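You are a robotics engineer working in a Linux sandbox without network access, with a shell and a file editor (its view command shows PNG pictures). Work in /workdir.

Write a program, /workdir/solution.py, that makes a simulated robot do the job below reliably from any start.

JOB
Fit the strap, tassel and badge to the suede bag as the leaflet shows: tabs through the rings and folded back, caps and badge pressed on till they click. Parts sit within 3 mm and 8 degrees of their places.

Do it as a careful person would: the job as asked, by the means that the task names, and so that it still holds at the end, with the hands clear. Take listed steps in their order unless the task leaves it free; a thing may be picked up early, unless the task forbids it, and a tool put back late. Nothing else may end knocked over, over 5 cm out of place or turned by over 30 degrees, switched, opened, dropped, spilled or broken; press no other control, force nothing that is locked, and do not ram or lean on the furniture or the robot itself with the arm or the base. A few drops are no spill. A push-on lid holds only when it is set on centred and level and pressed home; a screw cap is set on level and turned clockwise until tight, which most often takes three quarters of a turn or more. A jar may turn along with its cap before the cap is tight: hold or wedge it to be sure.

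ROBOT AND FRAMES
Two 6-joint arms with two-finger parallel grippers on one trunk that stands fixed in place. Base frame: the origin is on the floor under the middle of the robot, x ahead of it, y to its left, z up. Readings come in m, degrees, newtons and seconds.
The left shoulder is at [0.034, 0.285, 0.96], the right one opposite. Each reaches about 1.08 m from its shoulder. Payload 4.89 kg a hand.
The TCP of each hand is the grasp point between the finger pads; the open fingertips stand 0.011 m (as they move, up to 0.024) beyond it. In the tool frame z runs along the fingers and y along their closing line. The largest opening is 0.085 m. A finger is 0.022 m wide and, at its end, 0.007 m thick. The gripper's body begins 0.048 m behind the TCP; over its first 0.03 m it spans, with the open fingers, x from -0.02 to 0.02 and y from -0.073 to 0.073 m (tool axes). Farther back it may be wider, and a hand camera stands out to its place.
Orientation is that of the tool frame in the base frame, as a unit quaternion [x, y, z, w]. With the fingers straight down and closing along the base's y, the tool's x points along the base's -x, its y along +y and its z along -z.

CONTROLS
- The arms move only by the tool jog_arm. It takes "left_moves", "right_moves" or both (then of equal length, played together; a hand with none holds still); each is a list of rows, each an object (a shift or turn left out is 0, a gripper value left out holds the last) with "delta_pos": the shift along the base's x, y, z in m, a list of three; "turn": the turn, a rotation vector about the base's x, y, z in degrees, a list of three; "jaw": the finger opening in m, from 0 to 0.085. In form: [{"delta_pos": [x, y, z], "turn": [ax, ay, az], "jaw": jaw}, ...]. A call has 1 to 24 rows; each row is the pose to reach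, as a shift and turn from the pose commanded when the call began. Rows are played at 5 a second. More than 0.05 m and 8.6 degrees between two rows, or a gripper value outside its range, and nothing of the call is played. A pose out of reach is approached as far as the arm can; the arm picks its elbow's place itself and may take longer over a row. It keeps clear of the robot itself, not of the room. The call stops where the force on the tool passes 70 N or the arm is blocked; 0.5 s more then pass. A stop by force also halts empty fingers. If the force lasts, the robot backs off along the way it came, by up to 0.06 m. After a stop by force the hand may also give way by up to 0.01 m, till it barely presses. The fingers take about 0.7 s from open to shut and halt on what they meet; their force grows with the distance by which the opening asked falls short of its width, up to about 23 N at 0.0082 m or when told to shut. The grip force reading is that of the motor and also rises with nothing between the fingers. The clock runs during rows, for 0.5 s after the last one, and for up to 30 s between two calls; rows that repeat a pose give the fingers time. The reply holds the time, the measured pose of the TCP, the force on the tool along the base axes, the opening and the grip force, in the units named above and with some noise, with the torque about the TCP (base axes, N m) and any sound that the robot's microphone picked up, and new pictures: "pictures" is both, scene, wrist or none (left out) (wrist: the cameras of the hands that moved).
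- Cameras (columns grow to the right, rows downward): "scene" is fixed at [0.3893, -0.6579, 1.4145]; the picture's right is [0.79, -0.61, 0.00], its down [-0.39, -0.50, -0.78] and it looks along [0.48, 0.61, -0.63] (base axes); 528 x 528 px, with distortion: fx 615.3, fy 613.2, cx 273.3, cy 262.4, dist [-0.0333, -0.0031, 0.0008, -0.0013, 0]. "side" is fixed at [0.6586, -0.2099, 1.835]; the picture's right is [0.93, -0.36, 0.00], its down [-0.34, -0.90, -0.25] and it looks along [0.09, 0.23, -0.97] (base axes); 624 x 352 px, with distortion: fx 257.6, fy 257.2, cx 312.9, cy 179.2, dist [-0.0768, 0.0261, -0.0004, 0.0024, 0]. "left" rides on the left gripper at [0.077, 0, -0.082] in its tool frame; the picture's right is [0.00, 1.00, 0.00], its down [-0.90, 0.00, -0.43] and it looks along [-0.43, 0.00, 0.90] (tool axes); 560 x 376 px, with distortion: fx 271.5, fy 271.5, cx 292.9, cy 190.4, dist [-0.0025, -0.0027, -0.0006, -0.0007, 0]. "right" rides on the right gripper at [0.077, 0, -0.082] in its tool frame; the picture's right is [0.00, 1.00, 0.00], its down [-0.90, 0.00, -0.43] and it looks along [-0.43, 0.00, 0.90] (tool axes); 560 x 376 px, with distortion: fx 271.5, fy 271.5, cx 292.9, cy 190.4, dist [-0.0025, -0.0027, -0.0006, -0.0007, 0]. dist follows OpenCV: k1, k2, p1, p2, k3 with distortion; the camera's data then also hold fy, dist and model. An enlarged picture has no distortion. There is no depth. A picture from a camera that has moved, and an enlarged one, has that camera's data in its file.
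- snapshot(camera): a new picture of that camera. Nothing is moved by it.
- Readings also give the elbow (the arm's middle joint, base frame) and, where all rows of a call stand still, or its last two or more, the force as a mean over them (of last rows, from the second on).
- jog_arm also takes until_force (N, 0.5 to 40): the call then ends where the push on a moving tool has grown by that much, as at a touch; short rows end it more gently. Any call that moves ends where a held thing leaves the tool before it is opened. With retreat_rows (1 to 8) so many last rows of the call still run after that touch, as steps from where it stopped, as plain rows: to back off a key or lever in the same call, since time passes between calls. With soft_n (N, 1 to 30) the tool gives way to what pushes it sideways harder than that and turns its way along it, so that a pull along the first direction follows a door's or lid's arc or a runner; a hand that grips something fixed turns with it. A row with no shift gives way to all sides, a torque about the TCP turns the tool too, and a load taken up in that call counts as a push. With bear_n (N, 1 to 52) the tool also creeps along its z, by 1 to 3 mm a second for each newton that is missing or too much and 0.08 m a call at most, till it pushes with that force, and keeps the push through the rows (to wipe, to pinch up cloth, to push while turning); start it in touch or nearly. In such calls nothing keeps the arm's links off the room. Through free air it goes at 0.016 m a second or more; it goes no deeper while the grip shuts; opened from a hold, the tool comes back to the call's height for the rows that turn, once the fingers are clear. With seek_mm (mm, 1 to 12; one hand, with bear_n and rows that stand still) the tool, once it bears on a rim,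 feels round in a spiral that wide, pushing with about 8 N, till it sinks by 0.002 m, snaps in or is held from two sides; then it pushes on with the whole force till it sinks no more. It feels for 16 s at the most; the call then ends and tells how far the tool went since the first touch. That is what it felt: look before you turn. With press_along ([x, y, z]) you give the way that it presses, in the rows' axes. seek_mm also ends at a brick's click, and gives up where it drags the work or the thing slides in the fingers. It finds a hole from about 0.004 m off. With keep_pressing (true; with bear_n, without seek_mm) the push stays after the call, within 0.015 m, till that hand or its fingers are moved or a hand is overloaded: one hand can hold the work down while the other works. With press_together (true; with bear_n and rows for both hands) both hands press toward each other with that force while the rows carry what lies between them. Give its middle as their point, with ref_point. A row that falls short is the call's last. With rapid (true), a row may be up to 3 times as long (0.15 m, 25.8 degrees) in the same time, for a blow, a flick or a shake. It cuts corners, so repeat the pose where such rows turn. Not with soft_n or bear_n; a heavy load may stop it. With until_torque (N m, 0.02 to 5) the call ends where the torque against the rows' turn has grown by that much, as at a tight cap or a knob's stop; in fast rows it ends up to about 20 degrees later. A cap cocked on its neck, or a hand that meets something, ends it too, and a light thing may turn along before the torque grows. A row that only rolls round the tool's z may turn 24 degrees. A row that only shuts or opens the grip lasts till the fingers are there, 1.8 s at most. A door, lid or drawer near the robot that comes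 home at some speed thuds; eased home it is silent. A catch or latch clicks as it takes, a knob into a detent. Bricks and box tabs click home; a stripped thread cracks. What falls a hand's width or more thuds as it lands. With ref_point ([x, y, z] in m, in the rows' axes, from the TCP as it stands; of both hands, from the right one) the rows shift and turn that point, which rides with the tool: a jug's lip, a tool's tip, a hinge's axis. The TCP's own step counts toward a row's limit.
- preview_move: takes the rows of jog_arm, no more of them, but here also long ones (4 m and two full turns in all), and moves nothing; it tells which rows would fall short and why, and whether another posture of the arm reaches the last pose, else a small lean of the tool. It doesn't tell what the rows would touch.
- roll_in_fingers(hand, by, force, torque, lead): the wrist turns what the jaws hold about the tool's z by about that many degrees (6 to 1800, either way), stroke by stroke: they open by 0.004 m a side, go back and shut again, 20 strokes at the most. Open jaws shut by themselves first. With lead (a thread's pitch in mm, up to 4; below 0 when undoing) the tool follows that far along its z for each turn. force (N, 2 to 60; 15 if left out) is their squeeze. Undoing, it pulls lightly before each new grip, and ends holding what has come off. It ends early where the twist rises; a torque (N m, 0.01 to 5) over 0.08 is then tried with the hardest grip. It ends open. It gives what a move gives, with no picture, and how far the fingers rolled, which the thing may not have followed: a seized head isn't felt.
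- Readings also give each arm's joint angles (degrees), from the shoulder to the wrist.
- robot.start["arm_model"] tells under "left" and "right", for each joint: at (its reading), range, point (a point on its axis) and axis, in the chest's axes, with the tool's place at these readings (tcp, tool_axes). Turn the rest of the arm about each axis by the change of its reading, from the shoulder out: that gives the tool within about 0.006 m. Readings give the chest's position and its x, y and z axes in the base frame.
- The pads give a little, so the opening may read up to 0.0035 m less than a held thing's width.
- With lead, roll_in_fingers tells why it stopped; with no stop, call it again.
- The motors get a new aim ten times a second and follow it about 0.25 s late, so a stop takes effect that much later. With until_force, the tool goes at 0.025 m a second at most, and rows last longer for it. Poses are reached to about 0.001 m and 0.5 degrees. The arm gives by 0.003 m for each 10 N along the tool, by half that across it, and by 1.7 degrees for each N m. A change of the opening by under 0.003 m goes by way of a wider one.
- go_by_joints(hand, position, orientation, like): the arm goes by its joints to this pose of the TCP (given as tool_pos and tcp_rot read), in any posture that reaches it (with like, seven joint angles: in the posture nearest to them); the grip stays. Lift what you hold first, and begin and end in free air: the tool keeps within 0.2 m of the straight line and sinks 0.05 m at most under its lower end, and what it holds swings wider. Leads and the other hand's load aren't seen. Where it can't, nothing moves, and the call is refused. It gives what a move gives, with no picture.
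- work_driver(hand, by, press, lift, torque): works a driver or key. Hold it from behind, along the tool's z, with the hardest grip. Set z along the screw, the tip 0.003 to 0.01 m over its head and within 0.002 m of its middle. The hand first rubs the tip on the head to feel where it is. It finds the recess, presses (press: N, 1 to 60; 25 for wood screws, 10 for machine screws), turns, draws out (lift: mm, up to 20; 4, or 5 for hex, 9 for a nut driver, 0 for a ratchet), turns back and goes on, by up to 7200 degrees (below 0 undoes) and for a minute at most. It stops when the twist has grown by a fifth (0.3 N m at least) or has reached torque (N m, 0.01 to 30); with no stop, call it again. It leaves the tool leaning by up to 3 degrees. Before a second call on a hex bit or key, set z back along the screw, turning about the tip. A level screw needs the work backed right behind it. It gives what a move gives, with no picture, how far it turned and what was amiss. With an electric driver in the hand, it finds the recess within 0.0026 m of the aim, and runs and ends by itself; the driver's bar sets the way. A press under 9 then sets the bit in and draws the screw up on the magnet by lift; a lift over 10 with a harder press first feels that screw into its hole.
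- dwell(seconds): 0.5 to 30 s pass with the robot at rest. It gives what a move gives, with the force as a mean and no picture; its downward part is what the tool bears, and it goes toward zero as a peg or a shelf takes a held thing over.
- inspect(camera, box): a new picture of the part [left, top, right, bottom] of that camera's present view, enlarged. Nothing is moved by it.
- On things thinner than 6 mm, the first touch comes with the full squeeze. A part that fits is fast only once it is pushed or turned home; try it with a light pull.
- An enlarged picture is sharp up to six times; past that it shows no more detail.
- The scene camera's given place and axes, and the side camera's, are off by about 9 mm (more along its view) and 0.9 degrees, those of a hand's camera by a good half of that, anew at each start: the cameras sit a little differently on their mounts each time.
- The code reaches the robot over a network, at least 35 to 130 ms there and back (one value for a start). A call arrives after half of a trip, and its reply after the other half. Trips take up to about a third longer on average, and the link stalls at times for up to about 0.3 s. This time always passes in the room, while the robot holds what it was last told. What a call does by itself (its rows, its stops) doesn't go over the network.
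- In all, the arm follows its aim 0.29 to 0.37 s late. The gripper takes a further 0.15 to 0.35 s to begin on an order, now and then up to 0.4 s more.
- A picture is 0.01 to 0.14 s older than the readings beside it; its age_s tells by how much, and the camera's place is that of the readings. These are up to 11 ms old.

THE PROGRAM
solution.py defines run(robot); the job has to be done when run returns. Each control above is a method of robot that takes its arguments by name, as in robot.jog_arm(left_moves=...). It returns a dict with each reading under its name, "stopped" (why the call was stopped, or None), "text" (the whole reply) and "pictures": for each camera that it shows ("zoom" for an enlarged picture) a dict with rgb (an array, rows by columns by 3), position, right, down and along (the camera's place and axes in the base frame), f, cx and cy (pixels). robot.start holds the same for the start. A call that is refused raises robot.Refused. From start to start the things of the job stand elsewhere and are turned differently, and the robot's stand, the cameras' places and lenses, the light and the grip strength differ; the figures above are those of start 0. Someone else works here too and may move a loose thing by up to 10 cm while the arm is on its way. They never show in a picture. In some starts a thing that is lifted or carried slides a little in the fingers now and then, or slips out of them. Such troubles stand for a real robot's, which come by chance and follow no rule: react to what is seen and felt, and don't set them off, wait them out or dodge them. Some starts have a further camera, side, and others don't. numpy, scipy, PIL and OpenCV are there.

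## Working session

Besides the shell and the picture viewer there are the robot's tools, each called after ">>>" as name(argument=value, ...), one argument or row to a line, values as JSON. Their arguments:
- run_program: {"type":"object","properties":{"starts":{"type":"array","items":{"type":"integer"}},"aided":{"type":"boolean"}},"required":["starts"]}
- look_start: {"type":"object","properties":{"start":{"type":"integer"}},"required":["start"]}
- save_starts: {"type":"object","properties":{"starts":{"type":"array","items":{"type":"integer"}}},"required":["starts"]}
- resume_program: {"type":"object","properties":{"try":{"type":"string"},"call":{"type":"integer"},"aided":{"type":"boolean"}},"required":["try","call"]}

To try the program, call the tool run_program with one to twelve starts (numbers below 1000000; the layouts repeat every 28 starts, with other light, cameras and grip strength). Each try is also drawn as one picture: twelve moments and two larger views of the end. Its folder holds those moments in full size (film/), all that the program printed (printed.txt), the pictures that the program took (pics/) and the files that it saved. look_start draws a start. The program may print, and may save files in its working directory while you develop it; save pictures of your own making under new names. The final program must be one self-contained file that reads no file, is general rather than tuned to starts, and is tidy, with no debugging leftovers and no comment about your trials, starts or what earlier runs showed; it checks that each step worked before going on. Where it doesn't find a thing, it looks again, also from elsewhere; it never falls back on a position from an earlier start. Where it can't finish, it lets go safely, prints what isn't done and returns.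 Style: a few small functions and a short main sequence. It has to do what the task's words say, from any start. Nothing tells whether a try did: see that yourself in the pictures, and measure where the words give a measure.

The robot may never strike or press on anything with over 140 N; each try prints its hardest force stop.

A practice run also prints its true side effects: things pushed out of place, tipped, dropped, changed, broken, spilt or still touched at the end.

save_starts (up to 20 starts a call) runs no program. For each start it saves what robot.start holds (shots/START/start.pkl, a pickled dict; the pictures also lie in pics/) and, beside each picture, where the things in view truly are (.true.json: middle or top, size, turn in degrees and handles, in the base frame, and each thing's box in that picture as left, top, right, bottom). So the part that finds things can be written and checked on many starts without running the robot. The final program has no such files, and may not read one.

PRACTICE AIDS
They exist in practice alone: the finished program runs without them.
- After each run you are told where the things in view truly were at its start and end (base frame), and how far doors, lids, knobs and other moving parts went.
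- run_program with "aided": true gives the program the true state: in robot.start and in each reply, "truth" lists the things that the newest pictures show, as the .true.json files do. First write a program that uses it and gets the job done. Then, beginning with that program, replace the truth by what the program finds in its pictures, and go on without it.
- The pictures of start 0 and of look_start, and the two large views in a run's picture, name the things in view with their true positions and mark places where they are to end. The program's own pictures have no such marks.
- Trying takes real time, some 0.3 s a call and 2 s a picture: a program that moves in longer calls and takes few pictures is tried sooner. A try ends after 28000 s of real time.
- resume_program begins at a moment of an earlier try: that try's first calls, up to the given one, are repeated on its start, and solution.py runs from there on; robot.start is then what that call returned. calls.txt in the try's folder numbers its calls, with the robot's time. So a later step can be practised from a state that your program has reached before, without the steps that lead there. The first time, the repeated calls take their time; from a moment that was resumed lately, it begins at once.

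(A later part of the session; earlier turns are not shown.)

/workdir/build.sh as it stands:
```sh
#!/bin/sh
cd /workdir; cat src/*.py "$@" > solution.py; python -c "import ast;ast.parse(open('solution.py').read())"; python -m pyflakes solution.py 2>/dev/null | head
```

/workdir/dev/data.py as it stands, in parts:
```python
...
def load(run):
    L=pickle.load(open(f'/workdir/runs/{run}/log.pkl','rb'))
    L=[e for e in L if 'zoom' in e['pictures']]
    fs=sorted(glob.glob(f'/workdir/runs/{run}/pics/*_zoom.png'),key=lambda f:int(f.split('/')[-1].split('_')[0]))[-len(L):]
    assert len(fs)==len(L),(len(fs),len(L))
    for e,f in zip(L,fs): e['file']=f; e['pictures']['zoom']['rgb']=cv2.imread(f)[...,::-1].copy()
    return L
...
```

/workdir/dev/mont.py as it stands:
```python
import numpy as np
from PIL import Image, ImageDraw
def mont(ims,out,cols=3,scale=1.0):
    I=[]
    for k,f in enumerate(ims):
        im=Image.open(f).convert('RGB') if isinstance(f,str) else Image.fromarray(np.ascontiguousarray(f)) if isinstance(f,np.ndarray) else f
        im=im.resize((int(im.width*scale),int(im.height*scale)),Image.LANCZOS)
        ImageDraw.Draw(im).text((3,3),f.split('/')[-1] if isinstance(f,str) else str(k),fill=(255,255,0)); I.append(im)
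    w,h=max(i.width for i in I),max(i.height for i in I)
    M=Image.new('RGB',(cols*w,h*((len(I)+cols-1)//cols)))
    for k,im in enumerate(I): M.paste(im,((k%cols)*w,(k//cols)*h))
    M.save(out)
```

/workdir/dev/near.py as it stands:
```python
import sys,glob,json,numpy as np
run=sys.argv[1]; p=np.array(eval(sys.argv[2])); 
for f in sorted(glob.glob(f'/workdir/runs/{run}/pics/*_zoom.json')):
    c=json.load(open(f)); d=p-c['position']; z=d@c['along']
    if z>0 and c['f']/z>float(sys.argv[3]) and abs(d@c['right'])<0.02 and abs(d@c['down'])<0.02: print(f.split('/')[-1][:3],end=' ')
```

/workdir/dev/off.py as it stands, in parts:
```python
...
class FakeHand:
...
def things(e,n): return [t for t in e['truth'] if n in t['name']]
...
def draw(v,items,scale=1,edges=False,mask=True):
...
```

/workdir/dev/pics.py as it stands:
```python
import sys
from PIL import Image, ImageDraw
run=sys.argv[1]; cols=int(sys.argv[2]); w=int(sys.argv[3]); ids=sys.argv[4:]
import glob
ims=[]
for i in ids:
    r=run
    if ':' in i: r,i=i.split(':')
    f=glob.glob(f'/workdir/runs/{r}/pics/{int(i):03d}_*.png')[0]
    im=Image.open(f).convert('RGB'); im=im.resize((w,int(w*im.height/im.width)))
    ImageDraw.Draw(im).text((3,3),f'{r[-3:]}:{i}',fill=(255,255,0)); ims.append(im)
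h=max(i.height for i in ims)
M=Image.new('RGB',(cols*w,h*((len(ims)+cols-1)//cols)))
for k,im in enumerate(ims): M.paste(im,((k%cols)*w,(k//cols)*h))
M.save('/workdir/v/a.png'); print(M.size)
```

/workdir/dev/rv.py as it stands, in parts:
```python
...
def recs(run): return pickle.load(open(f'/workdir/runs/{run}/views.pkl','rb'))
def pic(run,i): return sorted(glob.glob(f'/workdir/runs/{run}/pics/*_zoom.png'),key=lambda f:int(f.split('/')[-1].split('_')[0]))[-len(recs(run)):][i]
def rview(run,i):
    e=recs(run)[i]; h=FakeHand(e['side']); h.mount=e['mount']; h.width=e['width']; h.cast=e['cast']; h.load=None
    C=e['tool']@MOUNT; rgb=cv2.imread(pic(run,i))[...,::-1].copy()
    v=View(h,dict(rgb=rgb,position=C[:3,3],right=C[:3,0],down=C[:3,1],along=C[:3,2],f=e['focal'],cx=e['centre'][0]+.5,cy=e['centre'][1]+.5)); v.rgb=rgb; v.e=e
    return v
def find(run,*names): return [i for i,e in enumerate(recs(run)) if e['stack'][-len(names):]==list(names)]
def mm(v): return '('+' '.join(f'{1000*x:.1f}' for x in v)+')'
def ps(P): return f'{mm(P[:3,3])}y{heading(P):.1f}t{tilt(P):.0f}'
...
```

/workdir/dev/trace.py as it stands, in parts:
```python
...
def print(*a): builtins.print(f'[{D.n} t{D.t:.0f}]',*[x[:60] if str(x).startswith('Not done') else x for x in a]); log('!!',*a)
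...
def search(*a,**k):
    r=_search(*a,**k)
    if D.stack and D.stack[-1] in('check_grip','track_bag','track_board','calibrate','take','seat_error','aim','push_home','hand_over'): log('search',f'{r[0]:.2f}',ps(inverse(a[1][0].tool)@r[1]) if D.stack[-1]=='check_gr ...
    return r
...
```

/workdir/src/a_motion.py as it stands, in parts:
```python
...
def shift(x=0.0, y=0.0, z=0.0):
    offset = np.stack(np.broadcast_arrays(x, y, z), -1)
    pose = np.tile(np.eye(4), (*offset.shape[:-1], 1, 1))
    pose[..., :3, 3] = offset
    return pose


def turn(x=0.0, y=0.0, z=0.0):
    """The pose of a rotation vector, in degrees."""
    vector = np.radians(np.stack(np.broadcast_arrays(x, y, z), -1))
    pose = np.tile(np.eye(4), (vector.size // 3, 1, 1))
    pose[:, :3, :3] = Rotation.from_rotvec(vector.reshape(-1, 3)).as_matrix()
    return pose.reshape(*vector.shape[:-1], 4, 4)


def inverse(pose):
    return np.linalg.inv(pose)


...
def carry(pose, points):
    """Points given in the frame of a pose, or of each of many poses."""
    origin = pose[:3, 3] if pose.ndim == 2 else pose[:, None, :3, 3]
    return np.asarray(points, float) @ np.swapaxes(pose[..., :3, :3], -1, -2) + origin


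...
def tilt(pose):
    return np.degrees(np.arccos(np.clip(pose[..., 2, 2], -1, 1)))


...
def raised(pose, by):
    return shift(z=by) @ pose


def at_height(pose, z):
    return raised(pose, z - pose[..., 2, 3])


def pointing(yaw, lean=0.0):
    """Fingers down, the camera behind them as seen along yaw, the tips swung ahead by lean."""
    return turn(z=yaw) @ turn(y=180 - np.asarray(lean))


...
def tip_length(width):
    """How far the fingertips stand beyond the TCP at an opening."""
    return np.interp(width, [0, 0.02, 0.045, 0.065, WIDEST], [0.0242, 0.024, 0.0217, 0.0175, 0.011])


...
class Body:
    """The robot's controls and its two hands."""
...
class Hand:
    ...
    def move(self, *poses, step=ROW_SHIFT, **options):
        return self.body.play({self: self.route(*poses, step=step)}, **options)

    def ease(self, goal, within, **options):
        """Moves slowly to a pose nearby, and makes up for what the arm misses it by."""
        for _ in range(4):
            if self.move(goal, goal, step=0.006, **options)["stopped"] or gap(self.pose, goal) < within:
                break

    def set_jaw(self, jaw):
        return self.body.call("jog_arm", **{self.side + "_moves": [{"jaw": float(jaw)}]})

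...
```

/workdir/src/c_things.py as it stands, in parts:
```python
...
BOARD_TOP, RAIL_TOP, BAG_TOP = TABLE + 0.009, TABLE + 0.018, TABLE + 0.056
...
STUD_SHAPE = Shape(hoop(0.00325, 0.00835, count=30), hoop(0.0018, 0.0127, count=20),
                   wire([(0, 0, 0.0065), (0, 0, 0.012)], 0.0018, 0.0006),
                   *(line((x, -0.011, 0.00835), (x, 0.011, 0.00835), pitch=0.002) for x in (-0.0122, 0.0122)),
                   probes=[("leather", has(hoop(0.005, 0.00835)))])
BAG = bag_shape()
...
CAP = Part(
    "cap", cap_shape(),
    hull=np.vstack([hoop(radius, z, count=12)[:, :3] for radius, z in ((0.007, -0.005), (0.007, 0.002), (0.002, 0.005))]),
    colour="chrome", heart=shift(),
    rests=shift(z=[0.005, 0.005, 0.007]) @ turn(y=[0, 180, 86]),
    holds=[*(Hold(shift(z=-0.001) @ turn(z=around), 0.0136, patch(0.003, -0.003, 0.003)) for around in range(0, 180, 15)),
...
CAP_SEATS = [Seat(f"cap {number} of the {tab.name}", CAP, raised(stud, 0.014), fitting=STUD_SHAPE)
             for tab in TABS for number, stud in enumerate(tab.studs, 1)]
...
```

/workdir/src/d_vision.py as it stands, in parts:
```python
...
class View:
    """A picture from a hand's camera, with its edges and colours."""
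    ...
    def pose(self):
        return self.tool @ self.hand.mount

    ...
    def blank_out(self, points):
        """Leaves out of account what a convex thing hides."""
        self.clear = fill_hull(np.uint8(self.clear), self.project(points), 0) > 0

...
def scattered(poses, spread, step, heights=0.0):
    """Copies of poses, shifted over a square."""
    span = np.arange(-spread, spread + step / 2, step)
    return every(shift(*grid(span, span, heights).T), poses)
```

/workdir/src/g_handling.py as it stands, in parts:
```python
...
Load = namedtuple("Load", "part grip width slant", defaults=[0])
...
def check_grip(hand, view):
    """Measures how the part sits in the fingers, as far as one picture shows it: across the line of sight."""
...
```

```bash
cd /workdir; sed -n '/^class Hand/,$p' src/a_motion.py; awk '$1>=205 && $1<=232' runs/035_start152/calls.txt | tr '\n' ';'; ls runs/035_start152/pics | grep png | sed 's/_zoom.png//' | tr '\n' ' ' | cut -c1-400
```

```text
class Hand:
    """One arm with its gripper and its camera."""

    def __init__(self, body, side, sign):
        self.body, self.side, self.sign = body, side, sign
        self.base = ARM_BASE * (1, sign, 1)
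        self.rest = shift(0.6, 0.36 * sign, 1.17) @ pointing(0, 10)
        self.read(body.robot.start)
        self.lens = body.robot.start["pictures"][side]
        self.offset = shift(*(self.pose - camera_pose(self.lens) @ inverse(MOUNT))[:3, 3])
        self.mount, self.cast = MOUNT, np.zeros(2)
        self.load = None

    def read(self, reply):
        self.pose = shift(*reply[self.side + "_tool_pos"])
        self.pose[:3, :3] = Rotation.from_quat(reply[self.side + "_tcp_rot"]).as_matrix()
        self.width = reply[self.side + "_width"]

    @property
    def held(self):
        """The pose of the part in the fingers."""
        return self.pose @ inverse(self.load.grip)

    def wrist(self, position, along):
        """The forearm's end as seen from the arm's base, the elbow's axis and the way of the wrist's link."""
        middle = position - HAND_LENGTH * along - self.base
        x, y = middle[..., 0], middle[..., 1]
        swing = np.arctan2(y, x) + self.sign * np.arcsin(np.minimum(1.0, WRIST_OFFSET / np.hypot(x, y)))
        across = np.stack([-np.sin(swing), np.cos(swing), 0 * swing], -1)
        link = unit(np.cross(along, across))
        return middle - WRIST_LINK * link + self.sign * WRIST_OFFSET * across, across, link

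    def roll(self, pose):
        link = self.wrist(pose[..., :3, 3], pose[..., :3, 2])[2]
        return np.degrees(np.arctan2(np.sum(link * pose[..., :3, 1], -1), -np.sum(link * pose[..., :3, 0], -1)))

    def rolled(self, position, along, roll):
        """The tool's pose at a position, with the fingers along a direction and the wrist so rolled."""
        link = self.wrist(position, along)[2]
        pose = shift(*position.T)
        pose[..., :3, :3] = np.stack([-link, np.cross(link, along), along], -1)
        return pose @ turn(z=roll)

    def spare_reach(self, pose):
        return ARM_SPAN - np.linalg.norm(self.wrist(pose[..., :3, 3], pose[..., :3, 2])[0], axis=-1)

    def drawn_in(self, pose):
        """A pose shifted toward the arm until it is within reach."""
        inward = unit((self.base - pose[..., :3, 3]) * (1, 1, 0)).T
        return shift(*(1.3 * np.maximum(0.005 - self.spare_reach(pose), 0) * inward)) @ pose

    def reaches(self, pose, spare=0.006):
        """Whether the arm can take a pose with its forearm well above the table."""
        forearm_end, across, _ = self.wrist(pose[..., :3, 3], pose[..., :3, 2])
        return ((self.spare_reach(pose) > spare) & (np.abs(self.roll(pose)) < ROLL_LIMIT)
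                & (np.abs(np.sum(across * pose[..., :3, 2], -1)) < 0.85) & (forearm_end[..., 2] > -0.13))

    def between(self, start, goal, count):
        """Poses on the straight way, with the wrist rolling the way round that its joint allows."""
        position, along = (np.linspace(start[:3, i], goal[:3, i], count + 1) for i in (3, 2))
        return self.rolled(position, unit(along), np.linspace(self.roll(start), self.roll(goal), count + 1))

    def route(self, *poses, step=ROW_SHIFT):
        """Poses a row apart along the way through the given ones."""
        rows = []
        for start, goal in zip([self.pose, *poses], poses):
            coarse = self.between(start, goal, 5)
            sweep = 5 * max(angle(*pair) for pair in zip(coarse, coarse[1:]))
            rows.extend(self.between(start, goal, int(max(gap(start, goal) / step, sweep / ROW_TURN)) + 1)[1:])
        return rows

    def move(self, *poses, step=ROW_SHIFT, **options):
        return self.body.play({self: self.route(*poses, step=step)}, **options)

    def ease(self, goal, within, **options):
        """Moves slowly to a pose nearby, and makes up for what the arm misses it by."""
        for _ in range(4):
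            if self.move(goal, goal, step=0.006, **options)["stopped"] or gap(self.pose, goal) < within:
                break

    def set_jaw(self, jaw):
        return self.body.call("jog_arm", **{self.side + "_moves": [{"jaw": float(jaw)}]})

    def look(self, point=None, span=0.0):
        """The camera's whole view, or an enlarged one that spans a length round a point."""
        size = np.array(self.lens["rgb"].shape[1::-1])
        middle = half = size / 2
        if point is not None:
            local = carry(inverse(self.pose @ self.mount), point)
            scale = self.lens["f"] / max(local[2], 0.01)
            half = half * np.clip(scale * span / size[1], 1 / 6, 1)
            middle = np.clip(scale * local[:2] + (self.lens["cx"], self.lens["cy"]), half, size - half)
        box = [round(value) for value in (*(middle - half), *(middle + half))]
        view = View(self, self.body.call("inspect", camera=self.side, box=box)["pictures"]["zoom"])
        self.pose = view.tool
        return view
205 363.8 s jog_arm;206 374.2 s jog_arm;207 376.7 s jog_arm;208 378.5 s jog_arm;209 379.9 s jog_arm;210 383.6 s jog_arm;211 387.0 s jog_arm;212 387.1 s inspect;213 387.5 s inspect;214 389.0 s jog_arm;215 390.3 s jog_arm;216 393.5 s jog_arm;217 393.6 s inspect;218 393.8 s inspect;219 398.9 s jog_arm;220 399.0 s inspect;221 399.4 s inspect;222 399.7 s inspect;223 401.7 s jog_arm;224 401.9 s inspect;225 405.1 s jog_arm;226 405.3 s inspect;227 410.1 s jog_arm;228 410.2 s inspect;229 410.6 s inspect;230 414.2 s jog_arm;231 414.3 s inspect;232 417.5 s jog_arm;000_left.png 000_right.png 000_scene.png 000_side.png 002 003 006 008 011 015 018 020 023 024 025 026 027 028 029 030 031 032 033 034 035 037 038 039 040 041 042 043 046 057 058 061 070 071 073 074 075 078 080 083 085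 088 102 115 117 118 119 120 123 125 127 130 132 135 148 159 161 163 166 168 171 176 182 184 186 198 200 202 209 210 212 214 215 218 219 221 230 231 245 246 250 251 254 255 256 258 26
```

```bash
cd /workdir; awk '$1>=188 && $1<=213' runs/035_start152/calls.txt | tr '\n' ';'; echo; cat runs/035_start152/pics/231_zoom.json | head -c 600; cd dev; cat > raw.py <<'E'
# views from the pictures of an untraced run
from rv import *
import json
def picture(run,i):
    f=glob.glob(f'/workdir/runs/{run}/pics/{i:03d}_zoom.png')[0]; c=json.load(open(f[:-3]+'json')); c['rgb']=cv2.imread(f)[...,::-1].copy(); return c
def hand_like(run,side):
    st=pickle.load(open(sorted(glob.glob(f'/workdir/runs/{run}/state*.pkl'),key=lambda f:int(f.split('state')[-1][:-4]))[-1],'rb'))
    h=FakeHand(side); h.mount,h.cast,h.offset,_=st['hands'][side]; return h
def jview(run,i,h,width):
    h.width=width; p=picture(run,i); v=View(h,p); v.rgb=p['rgb']; return v
E
cat > t152.py <<'E'
from raw import *
h=hand_like('036_start152','right'); run='035_start152'
B=shift(0.718,0.086,BAG_TOP)@turn(z=-9.3)@shift(y=-0.005)
ims=[]
for i in (231,302,437):
    v0=jview(run,i-1,h,0.014); s,Bv=search(BAG,[v0],scattered(B,0.006,0.002),(0.01,0.01,0,0,0,3),0.002,0.0004); print(s,ps(Bv))
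    v=jview(run,i,h,0.014); print('tool',ps(v.tool),v.tool[:3,2],v.tool[:3,0])
    foot=Bv@at_height(CAP_SEATS[0].pose,0)
    cap=shift(*(carry(Bv@CAP_SEATS[0].pose,(0,0,0.002))-0.018*v.tool[:3,2]))
    h.load=Load(CAP,inverse(cap)@v.tool,0.0136); print(' planned',mm(inverse(h.load.grip)[:3,3])); check_grip(h,v); cap=v.tool@inverse(h.load.grip);print(' seen',mm(inverse(h.load.grip)[:3,3]),tilt(cap))
    im=draw(v,[(CAP.shape,cap)])
    v.blank_out(carry(cap,1.05*CAP.hull))
    s,P=search(STUD_SHAPE,[v],scattered(foot,0.0045,0.0015),(0.01,0.01,0,0,0,0),0.001,0.00015); print(' stud',s,mm((P-foot)[:3,3]))
    v.rgb=im; ims.append(draw(v,[(STUD_SHAPE,P)]))
mont(ims+[picture(run,i)['rgb'] for i in (218,219,221)],'/workdir/v/a.png',3,0.9)
E
python t152.py; grep "way_to_seat" ../runs/036_start152/trace.txt | tail -7 | cut -c1-120
```

```text
188 341.7 s inspect;189 344.1 s jog_arm;190 344.3 s inspect;191 346.1 s jog_arm;192 347.4 s jog_arm;193 348.6 s jog_arm;194 349.8 s jog_arm;195 350.9 s jog_arm;196 352.3 s jog_arm;197 356.4 s jog_arm;198 357.6 s jog_arm;199 357.7 s inspect;200 358.1 s inspect;201 359.6 s jog_arm;202 360.5 s jog_arm;203 361.5 s jog_arm;204 362.4 s jog_arm;205 363.8 s jog_arm;206 374.2 s jog_arm;207 376.7 s jog_arm;208 378.5 s jog_arm;209 379.9 s jog_arm;210 383.6 s jog_arm;211 387.0 s jog_arm;212 387.1 s inspect;213 387.5 s inspect;
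{"position": [0.7468, 0.0609, 0.9219], "right": [-0.6533, 0.7571, -0.001], "down": [0.638, 0.5512, 0.5376], "along": [0.4077, 0.3505, -0.8431], "f": 1375.8, "cx": 289.4, "cy": -13.4, "age_s": 0.032}0.5306474363128975 (717.1 81.1 796.0)y-9.4t0
tool (811.3 117.2 850.8)y40.8t173 [ 0.0937  0.0794 -0.9924] [-0.7513 -0.6484 -0.1228]
 planned (0.6 -0.2 21.0)
 seen (0.2 -0.1 20.7) 9.319256655367978
 stud 0.5410088408388367 (0.3 0.2 0.0)
0.4533450276251984 (716.9 80.9 796.0)y-9.4t0
tool (813.0 115.1 850.8)y65.9t173 [ 0.0481  0.114  -0.9923] [-0.4057 -0.9056 -0.1237]
 planned (0.2 0.2 21.1)
 seen (-0.6 -0.1 20.5) 0.009192797888017924
 stud 0.17193801072904702 (0.2 0.4 0.0)
0.4512741252840552 (717.0 80.8 796.0)y-9.5t0
tool (813.5 114.5 851.3)y65.2t173 [ 0.0555  0.1131 -0.992 ] [-0.4158 -0.9007 -0.126 ]
 planned (0.1 1.0 21.6)
 seen (-1.0 1.5 20.9) 0.005681613381893544
 stud 0.30504396776017967 (-0.1 0.4 0.0)
365 t637   way_to_seat Load[(0.0 0.0 20.1) z[-0. -0. -1.] x[ 0.7  0.7 -0. ] w0.0136 s0] (-90.0 54.0 14.0)y-170.0t0 
408 t699   way_to_seat   
434 t732   way_to_seat Load[(1.0 3.9 20.1) z[-0. -0. -1.] x[ 0.3  1.  -0. ] w0.0136 s0] (-90.0 32.0 14.0)y-180.0t0 
477 t798  way_to_seat Load[(0.0 11.3 19.9) z[ 0.    0.13 -0.99] x[-0.  -1.  -0.1] w0.0155 s0] (-0.0 -7.0 7.0)y-180.0t0 
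514 t856   way_to_seat   
537 t887   way_to_seat Load[(-0.0 -0.0 20.1) z[-0. -0. -1.] x[ 0.9  0.5 -0. ] w0.0136 s0] (0.0 53.0 14.0)y-80.0t0 
581 t954   way_to_seat Load[(0.0 0.0 22.0) z[ 0.  0. -1.] x[-1. -0. -0.] w0.018 s0] (74.9 -36.9 4.3)y0.0t0 
```

View /workdir/v/a.png

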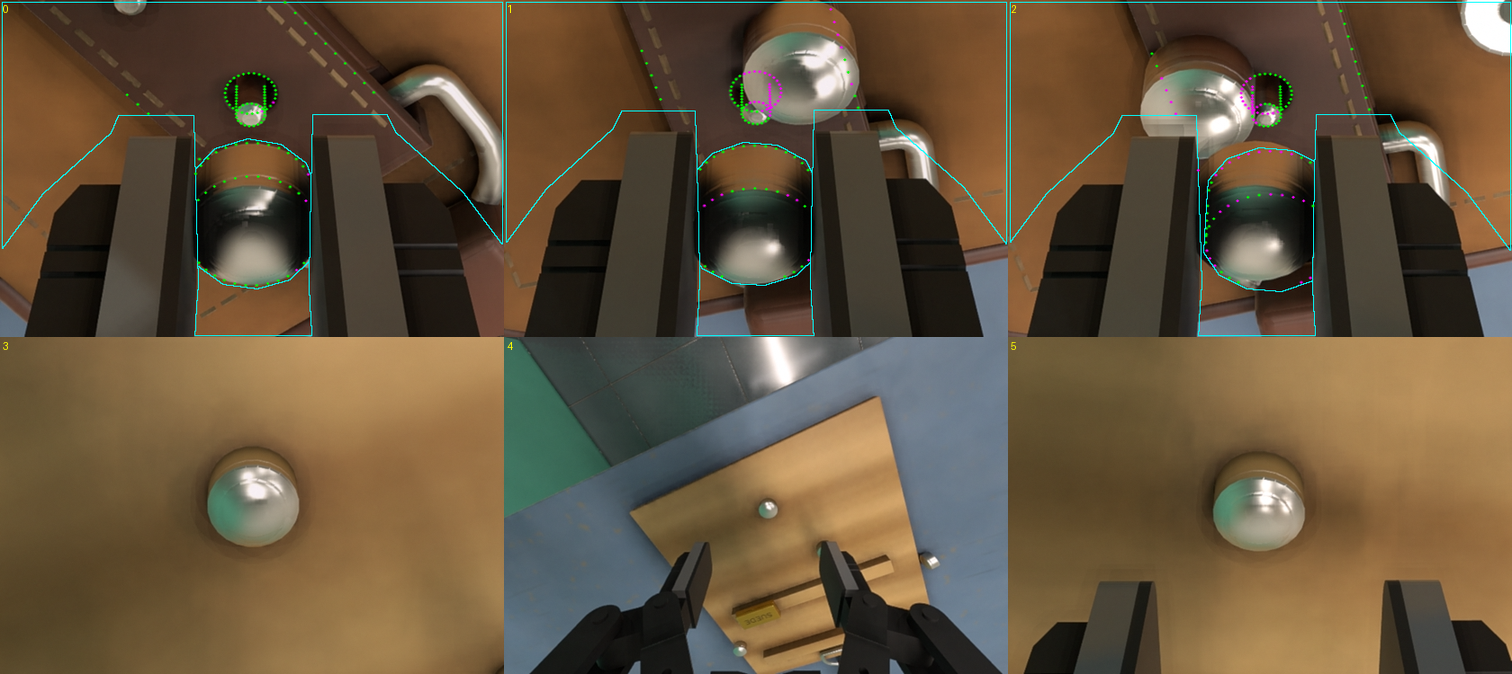

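```bash
cd /workdir; cat > solution.py <<'E'
def run(robot):
    r = robot.start
    print([l for l in r['text'].split('\n') if not l.startswith(('left', 'chest'))])
    r = robot.snapshot(camera='right')
    print([(t['centre'], t['tilt']) for t in r['truth'] if 'cap' in t['name']])
E
cat src/e_bench.py
```

```text
# ---------------------------------------------------------------- the bench

CELL = 0.002
CELLS = np.stack(np.meshgrid(np.arange(0.4, 1.2, CELL), np.arange(-0.9, 0.9, CELL), TABLE, indexing="ij"), -1)[:, :, 0]
BOARD_CORNERS = grid([-0.1, 0.1], [-0.12, 0.12], 0)


def plan_pixels(points):
    """The columns and rows of points on a plan of the work area."""
    return (points[..., 1::-1] - CELLS[0, 0, 1::-1]) / CELL


def on_plan(plan, points):
    column, row = np.moveaxis(plan_pixels(points) + 0.5, -1, 0).astype(int)
    return plan[row.clip(0, plan.shape[0] - 1), column.clip(0, plan.shape[1] - 1)]


def pile(heights, points):
    """Raises a plan of heights to the top of a convex thing."""
    covered = fill_hull(np.zeros(heights.shape, np.uint8), plan_pixels(points), 1) > 0
    heights[covered] = np.maximum(heights[covered], points[:, 2].max())


def standing(top):
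    """The corners of a thing's top, with those under them on the table."""
    return np.vstack([top, top * (1, 1, 0) + TABLE * UP])


def widened(plan, margin):
    return cv2.dilate(plan, cv2.getStructuringElement(cv2.MORPH_ELLIPSE, (2 * round(margin / CELL) + 1,) * 2))


def depth_within(region):
    return cv2.distanceTransform(np.uint8(region), cv2.DIST_L2, 5) * CELL


def clearance(heights, poses, hull):
    """How far a thing at each pose is above a plan of heights."""
    poses = np.reshape(poses, (-1, 4, 4))
    lots = (carry(batch, hull) for batch in batches(poses, 500))
    return np.concatenate([[], *(np.min(points[..., 2] - on_plan(heights, points), 1) for points in lots)])


def colour_plan(views, colour, cells, hidden_by=()):
    """The most that any picture shows of a colour at each cell; -1 where none shows the cell."""
    plans = []
    for view in views:
        image = np.where(view.clear, view.colour(colour), -1).astype(np.float32)
        for points in hidden_by:
            fill_hull(image, view.project(points), -1)
        plans.append(view.sample(image, view.project(cells)))
    return np.max(plans, 0)


def best_stretch(votes):
    sums = np.cumsum(votes)
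    end = np.argmax(sums - np.minimum.accumulate(sums))
    return slice(end - np.argmin(sums[end::-1]), end + 1)


class Bench:
    """The robot, and what it knows of the table and of the work on it."""

    def __init__(self, robot):
        self.body = Body(robot)
        self.bag = self.board = self.tall = self.lay = None
        self.table = self.clutter = np.zeros(CELLS.shape[:2], bool)
        self.folds = dict.fromkeys(TABS, 0.0)
        self.filled, self.laid_out, self.shakes = set(), False, 0
        self.lead, self.duds = None, []    # where the part being fetched was last, and where none could be had

    def map_table(self, views):
        """Notes how far the table reaches and what else lies on it. What is broad, like the leaflet, is taken to be tall."""
        blue = colour_plan(views, "table", CELLS, [standing(carry(self.board, 1.04 * BOARD_CORNERS)), *self.bag_hulls()])
        votes = (blue >= 0) * (blue - 0.45)
        front = best_stretch(votes[:, np.abs(CELLS[0, :, 1]) < 0.55].sum(1)).start
        self.table = np.zeros_like(self.table)
        self.table[front:, best_stretch(votes[front:front + 150].sum(0))] = True
        other = (depth_within(self.table) > 0.006) & (blue >= 0) & (blue < 0.5)
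        self.clutter = ndimage.binary_opening(other, np.ones((2, 2)))
        broad = np.float32(widened(np.uint8(depth_within(self.clutter) > 0.04), 0.07) * self.clutter)
        if broad.any():
            fill_hull(broad, plan_pixels(CELLS[broad > 0]), 1)
        self.tall = TABLE + (2 * depth_within(broad)).clip(0, 0.3)

    def bag_hulls(self):
        return [standing(carry(self.bag, 1.04 * BAG_CORNERS)), *map(self.tab_hull, TABS)]

    def tab_hull(self, tab):
        return carry(self.bag @ tab.blade(self.folds[tab]), grid([-0.013, 0.013], [-0.006, 0.0014], [0, tab.length]))

    def ground(self):
        """A plan of the heights of what a part may lie on."""
        heights = np.full(CELLS.shape[:2], TABLE, np.float32)
        for corners in (BOARD_CORNERS, *(grid(*np.transpose(rail)) for rail in RAILS)):
            pile(heights, carry(self.board, corners))
        pile(heights, carry(self.bag, BAG_CORNERS))
        return heights

    def obstacles(self, margin, but=None):
        """A plan of the heights of what the hands must not strike."""
        heights = np.maximum(self.ground(), self.tall)
        for tab in TABS:
            pile(heights, self.tab_hull(tab))
            for stud in tab.studs:
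                pile(heights, carry(self.bag @ stud, [STUD_TOP * UP]))
        for seat in self.filled:
            if seat is not but:
                pile(heights, carry(self.bag @ seat.pose, seat.part.hull * (1, 1, 1 if seat.tab is None else 0.3)))
        return widened(heights, margin)

    def note_lying(self, part, pose, there):
        self.clutter = fill_hull(np.uint8(self.clutter), plan_pixels(carry(pose, 1.5 * part.hull)), int(there)) > 0

    def free_spots(self, hand, wish):
        """Points of the open table, the best first: bare, near a given one, well within reach and away from the edges."""
        open_table = self.table & (self.obstacles(0.01) < TABLE + 0.001)
        stretch = np.linalg.norm((CELLS - hand.base)[..., :2], axis=-1)
        cost = (np.linalg.norm(CELLS - wish, axis=-1) + 3 * (stretch - 0.82).clip(0) - 2 * depth_within(self.table).clip(0, 0.15)
                + np.interp(depth_within(open_table & ~self.clutter), [0, 0.02, 0.055], [0.8, 0.175, 0]))
        roomy = (depth_within(open_table) > 0.02)[::3, ::3]
        return CELLS[::3, ::3][roomy][np.argsort(cost[::3, ::3][roomy])[:2000]]


# ---------------------------------------------------------------- getting about

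def way_over(bench, hand, goal, headroom):
    """Rows to a pose in free air that pass over everything, no higher than they need be."""
    rows = np.array([hand.pose, *hand.route(goal, step=0.035)])
    hull = hand_hull(hand.width, 0.045)
    if hand.load:
        hull = np.vstack([hull, carry(inverse(hand.load.grip), hand.load.part.hull)])
    level = rows[:, 2, 3] + (headroom - clearance(bench.obstacles(0.03), rows, hull)).clip(0)
    rows = at_height(rows, np.minimum(np.maximum.accumulate(level), np.maximum.accumulate(level[::-1])[::-1]))
    rows = hand.drawn_in(rows)
    return hand.route(*rows[gap(rows, hand.pose) > 1e-4], goal)


def travel(bench, hand, goal, jaw=None, headroom=0.018):
    park(bench, [other for other in bench.body.hands if other is not hand])
    expect_arrival(hand, bench.body.play({hand: way_over(bench, hand, goal, headroom)}, jaw), goal)


def expect_arrival(hand, reply, goal):
    if hand.load and hand.width < hand.load.width - 0.004:
        raise Setback(f"the {hand.load.part.name} slipped out of the fingers")
    if reply["stopped"] or gap(hand.pose, goal) > 0.012:
        raise Setback(f"the {hand.side} hand did not get through: {reply['stopped']}")


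def park(bench, hands):
    """Takes hands up and aside, where their cameras overlook the table."""
    routes = {hand: hand.route(hand.drawn_in(at_height(hand.pose, max(hand.pose[2, 3], 0.92))), hand.rest)
              for hand in hands if gap(hand.pose, hand.rest) > 0.01 or angle(hand.pose, hand.rest) > 3}
    if routes:
        reply = bench.body.play(routes, WIDEST)
        for hand in routes:
            expect_arrival(hand, reply, hand.rest)


def hidden(bench, hand, tools, point):
    """Whether something large stands between a point and the hand's camera, at each pose of the tool."""
    rays = point + np.linspace(0.1, 1, 19)[:, None] * ((tools @ hand.mount)[:, None, :3, 3] - point)
    return np.any(rays[..., 2] < on_plan(np.maximum(bench.ground(), bench.tall), rays), 1)


def viewpoint(bench, hand, point, distance, roll=None, lean=0):
    """A pose from which the hand's camera sees a point, as near to a roll of the wrist and a lean as may be."""
    leans, rolls, backs = grid(np.arange(0, 51, 5), np.arange(-160, 161, 20), distance + np.array([0, 0.04, 0.1, 0.2])).T
    along = pointing(bearing(point - hand.base), leans)[:, :3, 2]
    poses = hand.rolled(point - backs[:, None] * along, along, rolls)
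    cost = np.abs(leans - lean) + 0.5 * np.abs(rolls - (hand.roll(hand.pose) if roll is None else roll)) + 400 * backs
    free = hand.reaches(poses, 0.012) & (clearance(bench.obstacles(0.02), poses, hand_hull(hand.width, WIDEST)) > 0.015)
    return poses[np.argmin(cost + 100 * hidden(bench, hand, poses, point) + 1e4 * ~free)]
```

>>> resume_program(
  try="035_start152",
  call=205,
  aided=true,
)

```text
start 152: the program ran to its end; ended at 364 s after 1 calls; force stops 0; side effects: sb cap is still touched; picture: runs/037_start152/film.png
truly, at the start (base frame, m): tan suede bag middle [0.838, -0.017, 0.775], turned 106.0 degrees; red tassel middle [0.865, -0.316, 0.753], turned -89.0 degrees; strap ring middle [0.787, 0.46, 0.745], turned -117.0 degrees; strap ring middle [0.695, 0.254, 0.745], turned -101.0 degrees; rivet cap middle [0.747, -0.209, 0.747], turned -158.0 degrees; rivet cap middle [0.78, -0.409, 0.754], turned 143.0 degrees; rivet cap middle [0.641, -0.318, 0.754], turned -14.0 degrees; rivet cap middle [0.695, -0.289, 0.754], turned 33.0 degrees; rivet cap middle [0.814, -0.434, 0.745], turned -97.0 degrees; brass badge middle [0.733, -0.367, 0.761], turned -88.0 degrees; rivet board middle [0.72, -0.317, 0.749], turned -88.0 degrees; right leather tab middle [0.745, 0.051, 0.831], turned to 0.0 degrees (shut 90.0, open 0.0); left leather tab middle [0.794, -0.123, 0.831], turned to 0.0 degrees (shut 90.0, open 0.0); middle leather tab middle [0.814, -0.023, 0.821], turned to -0.0 degrees (shut 90.0, open 0.0)
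truly, at the end (base frame, m): tan suede bag middle [0.718, 0.086, 0.775], turned -9.0 degrees; red tassel middle [0.865, -0.316, 0.753], turned -89.0 degrees; strap ring middle [0.644, 0.196, 0.801], turned -8.0 degrees; strap ring middle [0.823, 0.166, 0.801], turned -13.0 degrees; rivet cap middle [0.747, -0.209, 0.747], turned -158.0 degrees; rivet cap middle [0.78, -0.409, 0.754], turned 143.0 degrees; rivet cap middle [0.81, 0.116, 0.819], turned 19.0 degrees; rivet cap middle [0.695, -0.289, 0.754], turned 33.0 degrees; rivet cap middle [0.778, -0.488, 0.745], turned -98.0 degrees; brass badge middle [0.733, -0.367, 0.761], turned -88.0 degrees; right leather tab middle [0.814, 0.113, 0.803], turned to 90.0 degrees (shut 90.0, open 0.0); middle leather tab middle [0.722, 0.11, 0.821], turned to -0.2 degrees (shut 90.0, open 0.0); left leather tab middle [0.636, 0.142, 0.803], turned to 90.0 degrees (shut 90.0, open 0.0); looped shoulder strap middle [0.755, 0.309, 0.768], its own corners [[0.658, 0.21, 0.8], [0.815, 0.184, 0.8], [0.839, 0.178, 0.8], [0.634, 0.214, 0.8]], 98% lying open; leaflet middle [1.153, 0.099, 0.873], turned -82.0 degrees
truly, parts that move: right leather tab turns from 90 (shut) to 0 (open) degrees: 0 at the start, 0 to 90 on the way, 90 at the end; left leather tab turns from 90 (shut) to 0 (open) degrees: 0 at the start, 0 to 90 on the way, 90 at the end; middle leather tab turns from 90 (shut) to 0 (open) degrees: -0 at the start, -0.8 to 3.8 on the way, -0.2 at the end
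['t: 363.8', 'right_tool_pos: [0.8097, 0.116, 0.8406]', 'right_tcp_rot: [-0.349, 0.937, 0.003, 0.008]', 'right_contact_force: [0.4, -1.1, 0.0]', 'right_ft_torque: [0.02, -0.02, -0.04]', 'right_width: 0.014', 'right_gripper_force: 29.5', 'right_joint angles: [27.1, 80.2, 0.0, 2.7, 83.9, 89.7, -13.7]', 'right_elbow: [0.4308, -0.2239, 1.031]', 'right hand out of reach, approached as far as the arm can: row 3 (row 3: joint 3 at its end (1 is at the shoulder); short by 0.004 m and 1.0 degrees)', "right joints allow a turn about the tool's z of: [180.0, -160.0]"]
[([0.747, -0.209, 0.747], 85), ([0.78, -0.409, 0.754], 0), ([0.81, 0.116, 0.819], 3), ([0.695, -0.289, 0.754], 0), ([0.778, -0.488, 0.745], 180)]
```

```bash
cd /workdir; cat > dev/x.py <<'E'

def run(robot):
    body = Body(robot); h = body.right
    say = lambda r: print(r['right_tool_pos'], r['right_contact_force'], r['right_width'], [l[:60] for l in r['text'].split('\n') if l.startswith(('heard', 'stopped'))])
    P = shift(0.763, 0.033, 0.8075 + tip_length(0.0136)) @ pointing(82)
    h.move(raised(P, 0.15), raised(P, 0.02), jaw=0.03); h.ease(raised(P, 0.01), 0.0005); h.ease(P, 0.0005)
    caps = lambda: print([(t['centre'], t['tilt'], t['foot_top_z']) for t in robot.snapshot(camera='right')['truth'] if 'cap' in t['name']])
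    caps(); say(h.set_jaw(0))
    say(h.move(raised(P, 0.006), step=0.0005, until_force=3)); caps()
E
./build.sh dev/x.py; cd dev; cat > cg.py <<'E'
from rv import *
rows=[]
for f in sorted(glob.glob('/workdir/runs/*/views.pkl')):
    run=f.split('/')[-2]
    if int(run[:3])<27: continue
    R=recs(run)
    for i in find(run,'aim'):
        e=R[i]
        if e['focal']<500 or e['load'][0]!='cap' or not things(e,'cap'): continue
        v=rview(run,i); pose=v.tool@inverse(e['load'][1]); hand=v.hand; part=CAP
        t=min(things(e,'cap'),key=lambda t:np.linalg.norm(t['centre']-pose[:3,3]))
        x,_,z=carry(inverse(v.tool),pose[:3,3])-hand.mount[:3,3]
        axes=v.tool@turn(y=np.degrees(np.arctan2(x,z))); seeds=shift(*np.outer(axes[:3,0],np.arange(-8,9)/1000))@pose
        firm=search(part.shape,[v],seeds,(0.001,0.0003,0,0.1,0.1,0.1),0.001,0.0002,axes)
        sw=search(part.shape,[v],seeds,(0.003,0.0003,0,1,5,1),0.002,0.0002,axes)
        rows.append((run,i,t['tilt'],round(tilt(firm[1])),round(tilt(sw[1])),round(firm[0],2),round(sw[0]/firm[0],2),mm(firm[1][:3,3]-t['centre']),mm(sw[1][:3,3]-t['centre'])))
print(len(rows),np.percentile([r[5] for r in rows],[0,5,50]))
for r in rows:
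    if r[2]>5 or r[6]>1.17: print(*r)
E
python cg.py
```

```text
253 [0.13 0.37 0.48]
027_start87 93 0 0 2 0.43 1.2 (0.1 0.6 0.1) (-0.0 0.5 -0.0)
030_start50 94 7 0 7 0.33 1.41 (-0.1 0.4 -0.1) (-0.1 0.3 -0.2)
030_start50 101 1 0 3 0.33 1.19 (-0.2 2.7 1.8) (-0.3 3.5 2.4)
031_start52 95 4 0 5 0.35 1.23 (0.5 1.3 -0.4) (0.5 1.2 -0.4)
032_start121 76 0 0 2 0.4 1.21 (1.0 0.2 -0.4) (1.0 0.2 -0.5)
032_start121 86 0 0 2 0.39 1.21 (0.6 0.3 -0.2) (0.5 0.2 -0.3)
032_start128 96 0 0 8 0.41 1.22 (0.2 0.7 0.3) (0.1 0.7 0.2)
036_start141 97 1 0 7 0.46 1.22 (0.2 0.2 0.2) (0.1 0.3 0.0)
036_start152 109 0 0 8 0.46 1.19 (0.5 0.4 0.3) (0.4 0.3 0.2)
```

>>> resume_program(
  try="035_start141",
  call=518,
  aided=true,
)

```text
start 141: the program crashed; ended at 831 s after 0 calls; force stops 0; side effects: none; picture: runs/038_start141/film.png
truly, at the start (base frame, m): tan suede bag middle [0.767, 0.021, 0.775], turned -81.0 degrees; red tassel middle [0.626, -0.215, 0.751], turned 21.0 degrees; strap ring middle [0.677, 0.346, 0.745], turned -179.0 degrees; strap ring middle [0.763, 0.273, 0.745], turned -153.0 degrees; rivet cap middle [0.698, -0.246, 0.754], turned -86.0 degrees; rivet cap middle [0.907, -0.324, 0.745], turned 97.0 degrees; rivet cap middle [0.891, -0.215, 0.747], turned 163.0 degrees; rivet cap middle [0.725, -0.418, 0.754], turned -170.0 degrees; rivet cap middle [0.814, -0.251, 0.754], turned -20.0 degrees; brass badge middle [0.78, -0.37, 0.761], turned -90.0 degrees; rivet board middle [0.768, -0.32, 0.749], turned -90.0 degrees; middle leather tab middle [0.791, 0.025, 0.821], turned to 0.0 degrees (shut 90.0, open 0.0); left leather tab middle [0.824, 0.121, 0.831], turned to -0.0 degrees (shut 90.0, open 0.0); looped shoulder strap middle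 [0.761, 0.227, 0.757], its own corners [[0.665, 0.329, 0.745], [0.781, 0.264, 0.746], [0.759, 0.253, 0.746], [0.689, 0.33, 0.745]], 75% lying open; right leather tab middle [0.85, -0.057, 0.831], turned to -0.0 degrees (shut 90.0, open 0.0)
truly, at the end (base frame, m): tan suede bag middle [0.757, -0.015, 0.775], turned -8.0 degrees; red tassel middle [0.755, -0.027, 0.803], turned 173.0 degrees; strap ring middle [0.679, 0.093, 0.801], turned -8.0 degrees; strap ring middle [0.859, 0.07, 0.801], turned -11.0 degrees; rivet cap middle [0.852, 0.022, 0.81], turned -56.0 degrees; rivet cap middle [0.671, 0.024, 0.81], turned -9.0 degrees; rivet cap middle [0.763, 0.033, 0.811], turned 155.0 degrees; rivet cap middle [0.674, 0.046, 0.81], turned -107.0 degrees; rivet cap middle [0.849, 0.0, 0.81], turned 52.0 degrees; brass badge middle [0.825, -0.066, 0.8], turned -7.0 degrees
truly, parts that move: middle leather tab turns from 90 (shut) to 0 (open) degrees: 0 at the start, -0.6 to 90 on the way, 90 at the end; left leather tab turns from 90 (shut) to 0 (open) degrees: -0 at the start, -0 to 90 on the way, 89.9 at the end; right leather tab turns from 90 (shut) to 0 (open) degrees: -0 at the start, -0 to 90 on the way, 90 at the end
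Traceback (most recent call last):
  File "solution.py", line 2043, in run
    body = Body(robot); h = body.right
  File "solution.py", line 155, in __init__
    self.left, self.right = Hand(self, "left", 1), Hand(self, "right", -1)
                            ~~~~^^^^^^^^^^^^^^^^^
  File "solution.py", line 197, in __init__
    self.lens = body.robot.start["pictures"][side]
                ~~~~~~~~~~~~~~~~~~~~~~~~~~~~^^^^^^
KeyError: 'left'
```

```bash
cd /workdir; sed -i 's/^    body = Body(robot); h = body.right/    robot.start["pictures"] = {s: robot.snapshot(camera=s)["pictures"][s] for s in ("left", "right")}\n&/' dev/x.py; ./build.sh dev/x.py; sed -n '/^class Body/,/^class Hand/p' src/a_motion.py
```

```text
class Body:
    """The robot's controls and its two hands."""

    def __init__(self, robot):
        self.robot = robot
        self.left, self.right = Hand(self, "left", 1), Hand(self, "right", -1)
        self.hands = (self.left, self.right)
        self.sounds = []    # a cap or the badge snaps as it takes, and pops as it comes off

    def call(self, name, **arguments):
        try:
            reply = getattr(self.robot, name)(**arguments)
        except self.robot.Refused as refusal:
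            raise Setback(f"{name} was refused: {refusal}") from refusal
        for hand in self.hands:
            if hand.side + "_tool_pos" in reply:
                hand.read(reply)
        self.sounds += re.findall(r"\b(snap|pop)\b", reply["text"].partition("heard:")[2])
        return reply

    def play(self, routes, jaw=None, **options):
        """Plays a list of poses for each hand, together; returns the last reply."""
        count = max(map(len, routes.values()))
        origin = {hand: hand.pose for hand in routes}
        for first in range(0, count, MOST_ROWS):
            moves = {}
            for hand, poses in routes.items():
                part = [poses[min(i, len(poses) - 1)] for i in range(first, min(count, first + MOST_ROWS))]
                moves[hand.side + "_moves"] = [
                    {"delta_pos": (pose - origin[hand])[:3, 3].tolist(),
                     "turn": turn_between(origin[hand], pose).tolist(),
                     **({} if jaw is None else {"jaw": float(jaw)})} for pose in part]
                origin[hand] = part[-1]
            reply = self.call("jog_arm", **moves, **options)
            if reply["stopped"]:
                break
        return reply


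class Hand:
```

>>> resume_program(
  try="035_start141",
  call=518,
  aided=true,
)

```text
start 141: the program ran to its end; ended at 847 s after 15 calls; force stops 0; side effects: sb cap is still touched; picture: runs/039_start141/film.png
truly, at the start (base frame, m): tan suede bag middle [0.767, 0.021, 0.775], turned -81.0 degrees; red tassel middle [0.626, -0.215, 0.751], turned 21.0 degrees; strap ring middle [0.677, 0.346, 0.745], turned -179.0 degrees; strap ring middle [0.763, 0.273, 0.745], turned -153.0 degrees; rivet cap middle [0.698, -0.246, 0.754], turned -86.0 degrees; rivet cap middle [0.907, -0.324, 0.745], turned 97.0 degrees; rivet cap middle [0.891, -0.215, 0.747], turned 163.0 degrees; rivet cap middle [0.725, -0.418, 0.754], turned -170.0 degrees; rivet cap middle [0.814, -0.251, 0.754], turned -20.0 degrees; brass badge middle [0.78, -0.37, 0.761], turned -90.0 degrees; rivet board middle [0.768, -0.32, 0.749], turned -90.0 degrees; middle leather tab middle [0.791, 0.025, 0.821], turned to 0.0 degrees (shut 90.0, open 0.0); left leather tab middle [0.824, 0.121, 0.831], turned to -0.0 degrees (shut 90.0, open 0.0); looped shoulder strap middle [0.761, 0.227, 0.757], its own corners [[0.665, 0.329, 0.745], [0.781, 0.264, 0.746], [0.759, 0.253, 0.746], [0.689, 0.33, 0.745]], 75% lying open; right leather tab middle [0.85, -0.057, 0.831], turned to -0.0 degrees (shut 90.0, open 0.0)
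truly, at the end (base frame, m): tan suede bag middle [0.756, -0.015, 0.775], turned -8.0 degrees; red tassel middle [0.755, -0.027, 0.803], turned 173.0 degrees; strap ring middle [0.679, 0.093, 0.801], turned -8.0 degrees; strap ring middle [0.859, 0.07, 0.801], turned -11.0 degrees; rivet cap middle [0.852, 0.022, 0.81], turned -56.0 degrees; rivet cap middle [0.671, 0.024, 0.81], turned -9.0 degrees; rivet cap middle [0.763, 0.033, 0.811], turned 155.0 degrees; rivet cap middle [0.674, 0.046, 0.81], turned -107.0 degrees; rivet cap middle [0.849, 0.0, 0.81], turned 52.0 degrees; brass badge middle [0.825, -0.066, 0.8], turned -7.0 degrees; middle leather tab middle [0.762, 0.027, 0.803], turned to 90.0 degrees (shut 90.0, open 0.0); left leather tab middle [0.673, 0.039, 0.803], turned to 89.9 degrees (shut 90.0, open 0.0); right leather tab middle [0.851, 0.015, 0.803], turned to 90.0 degrees (shut 90.0, open 0.0); looped shoulder strap middle [0.789, 0.211, 0.769], its own corners [[0.694, 0.107, 0.8], [0.85, 0.088, 0.8], [0.873, 0.083, 0.8], [0.67, 0.11, 0.8]], 97% lying open; leaflet middle [1.135, 0.047, 0.873], turned -107.0 degrees; rivet board middle [0.768, -0.32, 0.749], turned -90.0 degrees
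truly, parts that move: middle leather tab turns from 90 (shut) to 0 (open) degrees: 0 at the start, 0 to 90 on the way, 90 at the end; left leather tab turns from 90 (shut) to 0 (open) degrees: -0 at the start, -0 to 89.9 on the way, 89.9 at the end; right leather tab turns from 90 (shut) to 0 (open) degrees: -0 at the start, -0 to 90 on the way, 90 at the end
[([0.852, 0.022, 0.81], 0, [0.805, 0.815]), ([0.671, 0.024, 0.81], 0, [0.805, 0.815]), ([0.763, 0.033, 0.811], 0, [0.806, 0.816]), ([0.674, 0.046, 0.81], 0, [0.805, 0.815]), ([0.849, 0.0, 0.81], 0, [0.805, 0.815])]
[0.7627, 0.0338, 0.8321] [3.3, 0.3, 0.6] 0.014 []
[0.7627, 0.0337, 0.8321] [0.0, -0.6, 0.7] 0.014 ['stopped in row 6 (right hand): the force on the tool changed']
[([0.852, 0.022, 0.81], 0, [0.805, 0.815]), ([0.671, 0.024, 0.81], 0, [0.805, 0.815]), ([0.763, 0.033, 0.811], 0, [0.806, 0.816]), ([0.674, 0.046, 0.81], 0, [0.805, 0.815]), ([0.849, 0.0, 0.81], 0, [0.805, 0.815])]
```

```bash
cd /workdir; cat runs/03[0-6]*/trace.txt runs/02[6-8]*/trace.txt | grep "snap\|pop" | sed 's/.* w \([0-9.]*\) \(heard: [a-z, ]*\).*/\1 \2/' | awk '{printf "%.3f %s\n",$1,$3}' | sort | uniq -c; grep -c "did not click" runs/0[23]*/printed.txt | grep -v ":0"; cd dev; L=$(python near.py 033_start133 "(0.847,-0.012,0.8)" 2500); echo $L;  python pics.py 033_start133 4 380 $(echo $L | cut -d' ' -f1-8)
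```

```text
      7 0.000 snap
      1 0.001 snap
     39 0.013 snap
    219 0.014 snap
     44 0.018 snap
      1 0.024 pop
      1 0.025 snap
      1 0.028 snap
      2 0.038 snap
      1 215.000 .
      1 225.000 .
      1 238.000 .
      1 242.000 .
      1 248.000 .
      1 249.000 .
      1 262.000 .
      2 267.000 .
      1 279.000 .
      1 283.000 .
      2 290.000 .
      1 293.000 .
      1 305.000 .
      1 316.000 .
      1 319.000 .
      1 323.000 .
      1 331.000 .
      1 334.000 .
      1 340.000 .
      1 344.000 .
      1 362.000 .
      1 365.000 .
      1 375.000 .
      1 389.000 .
      1 395.000 .
      1 416.000 .
      1 423.000 .
      1 425.000 .
      1 427.000 .
      1 459.000 .
      1 465.000 .
      1 487.000 .
runs/025_start14/printed.txt:2
runs/026_start66/printed.txt:1
runs/033_start133/printed.txt:1
runs/035_start152/printed.txt:5
498 510 518 520 522 524 533 544
(1520, 508)
```

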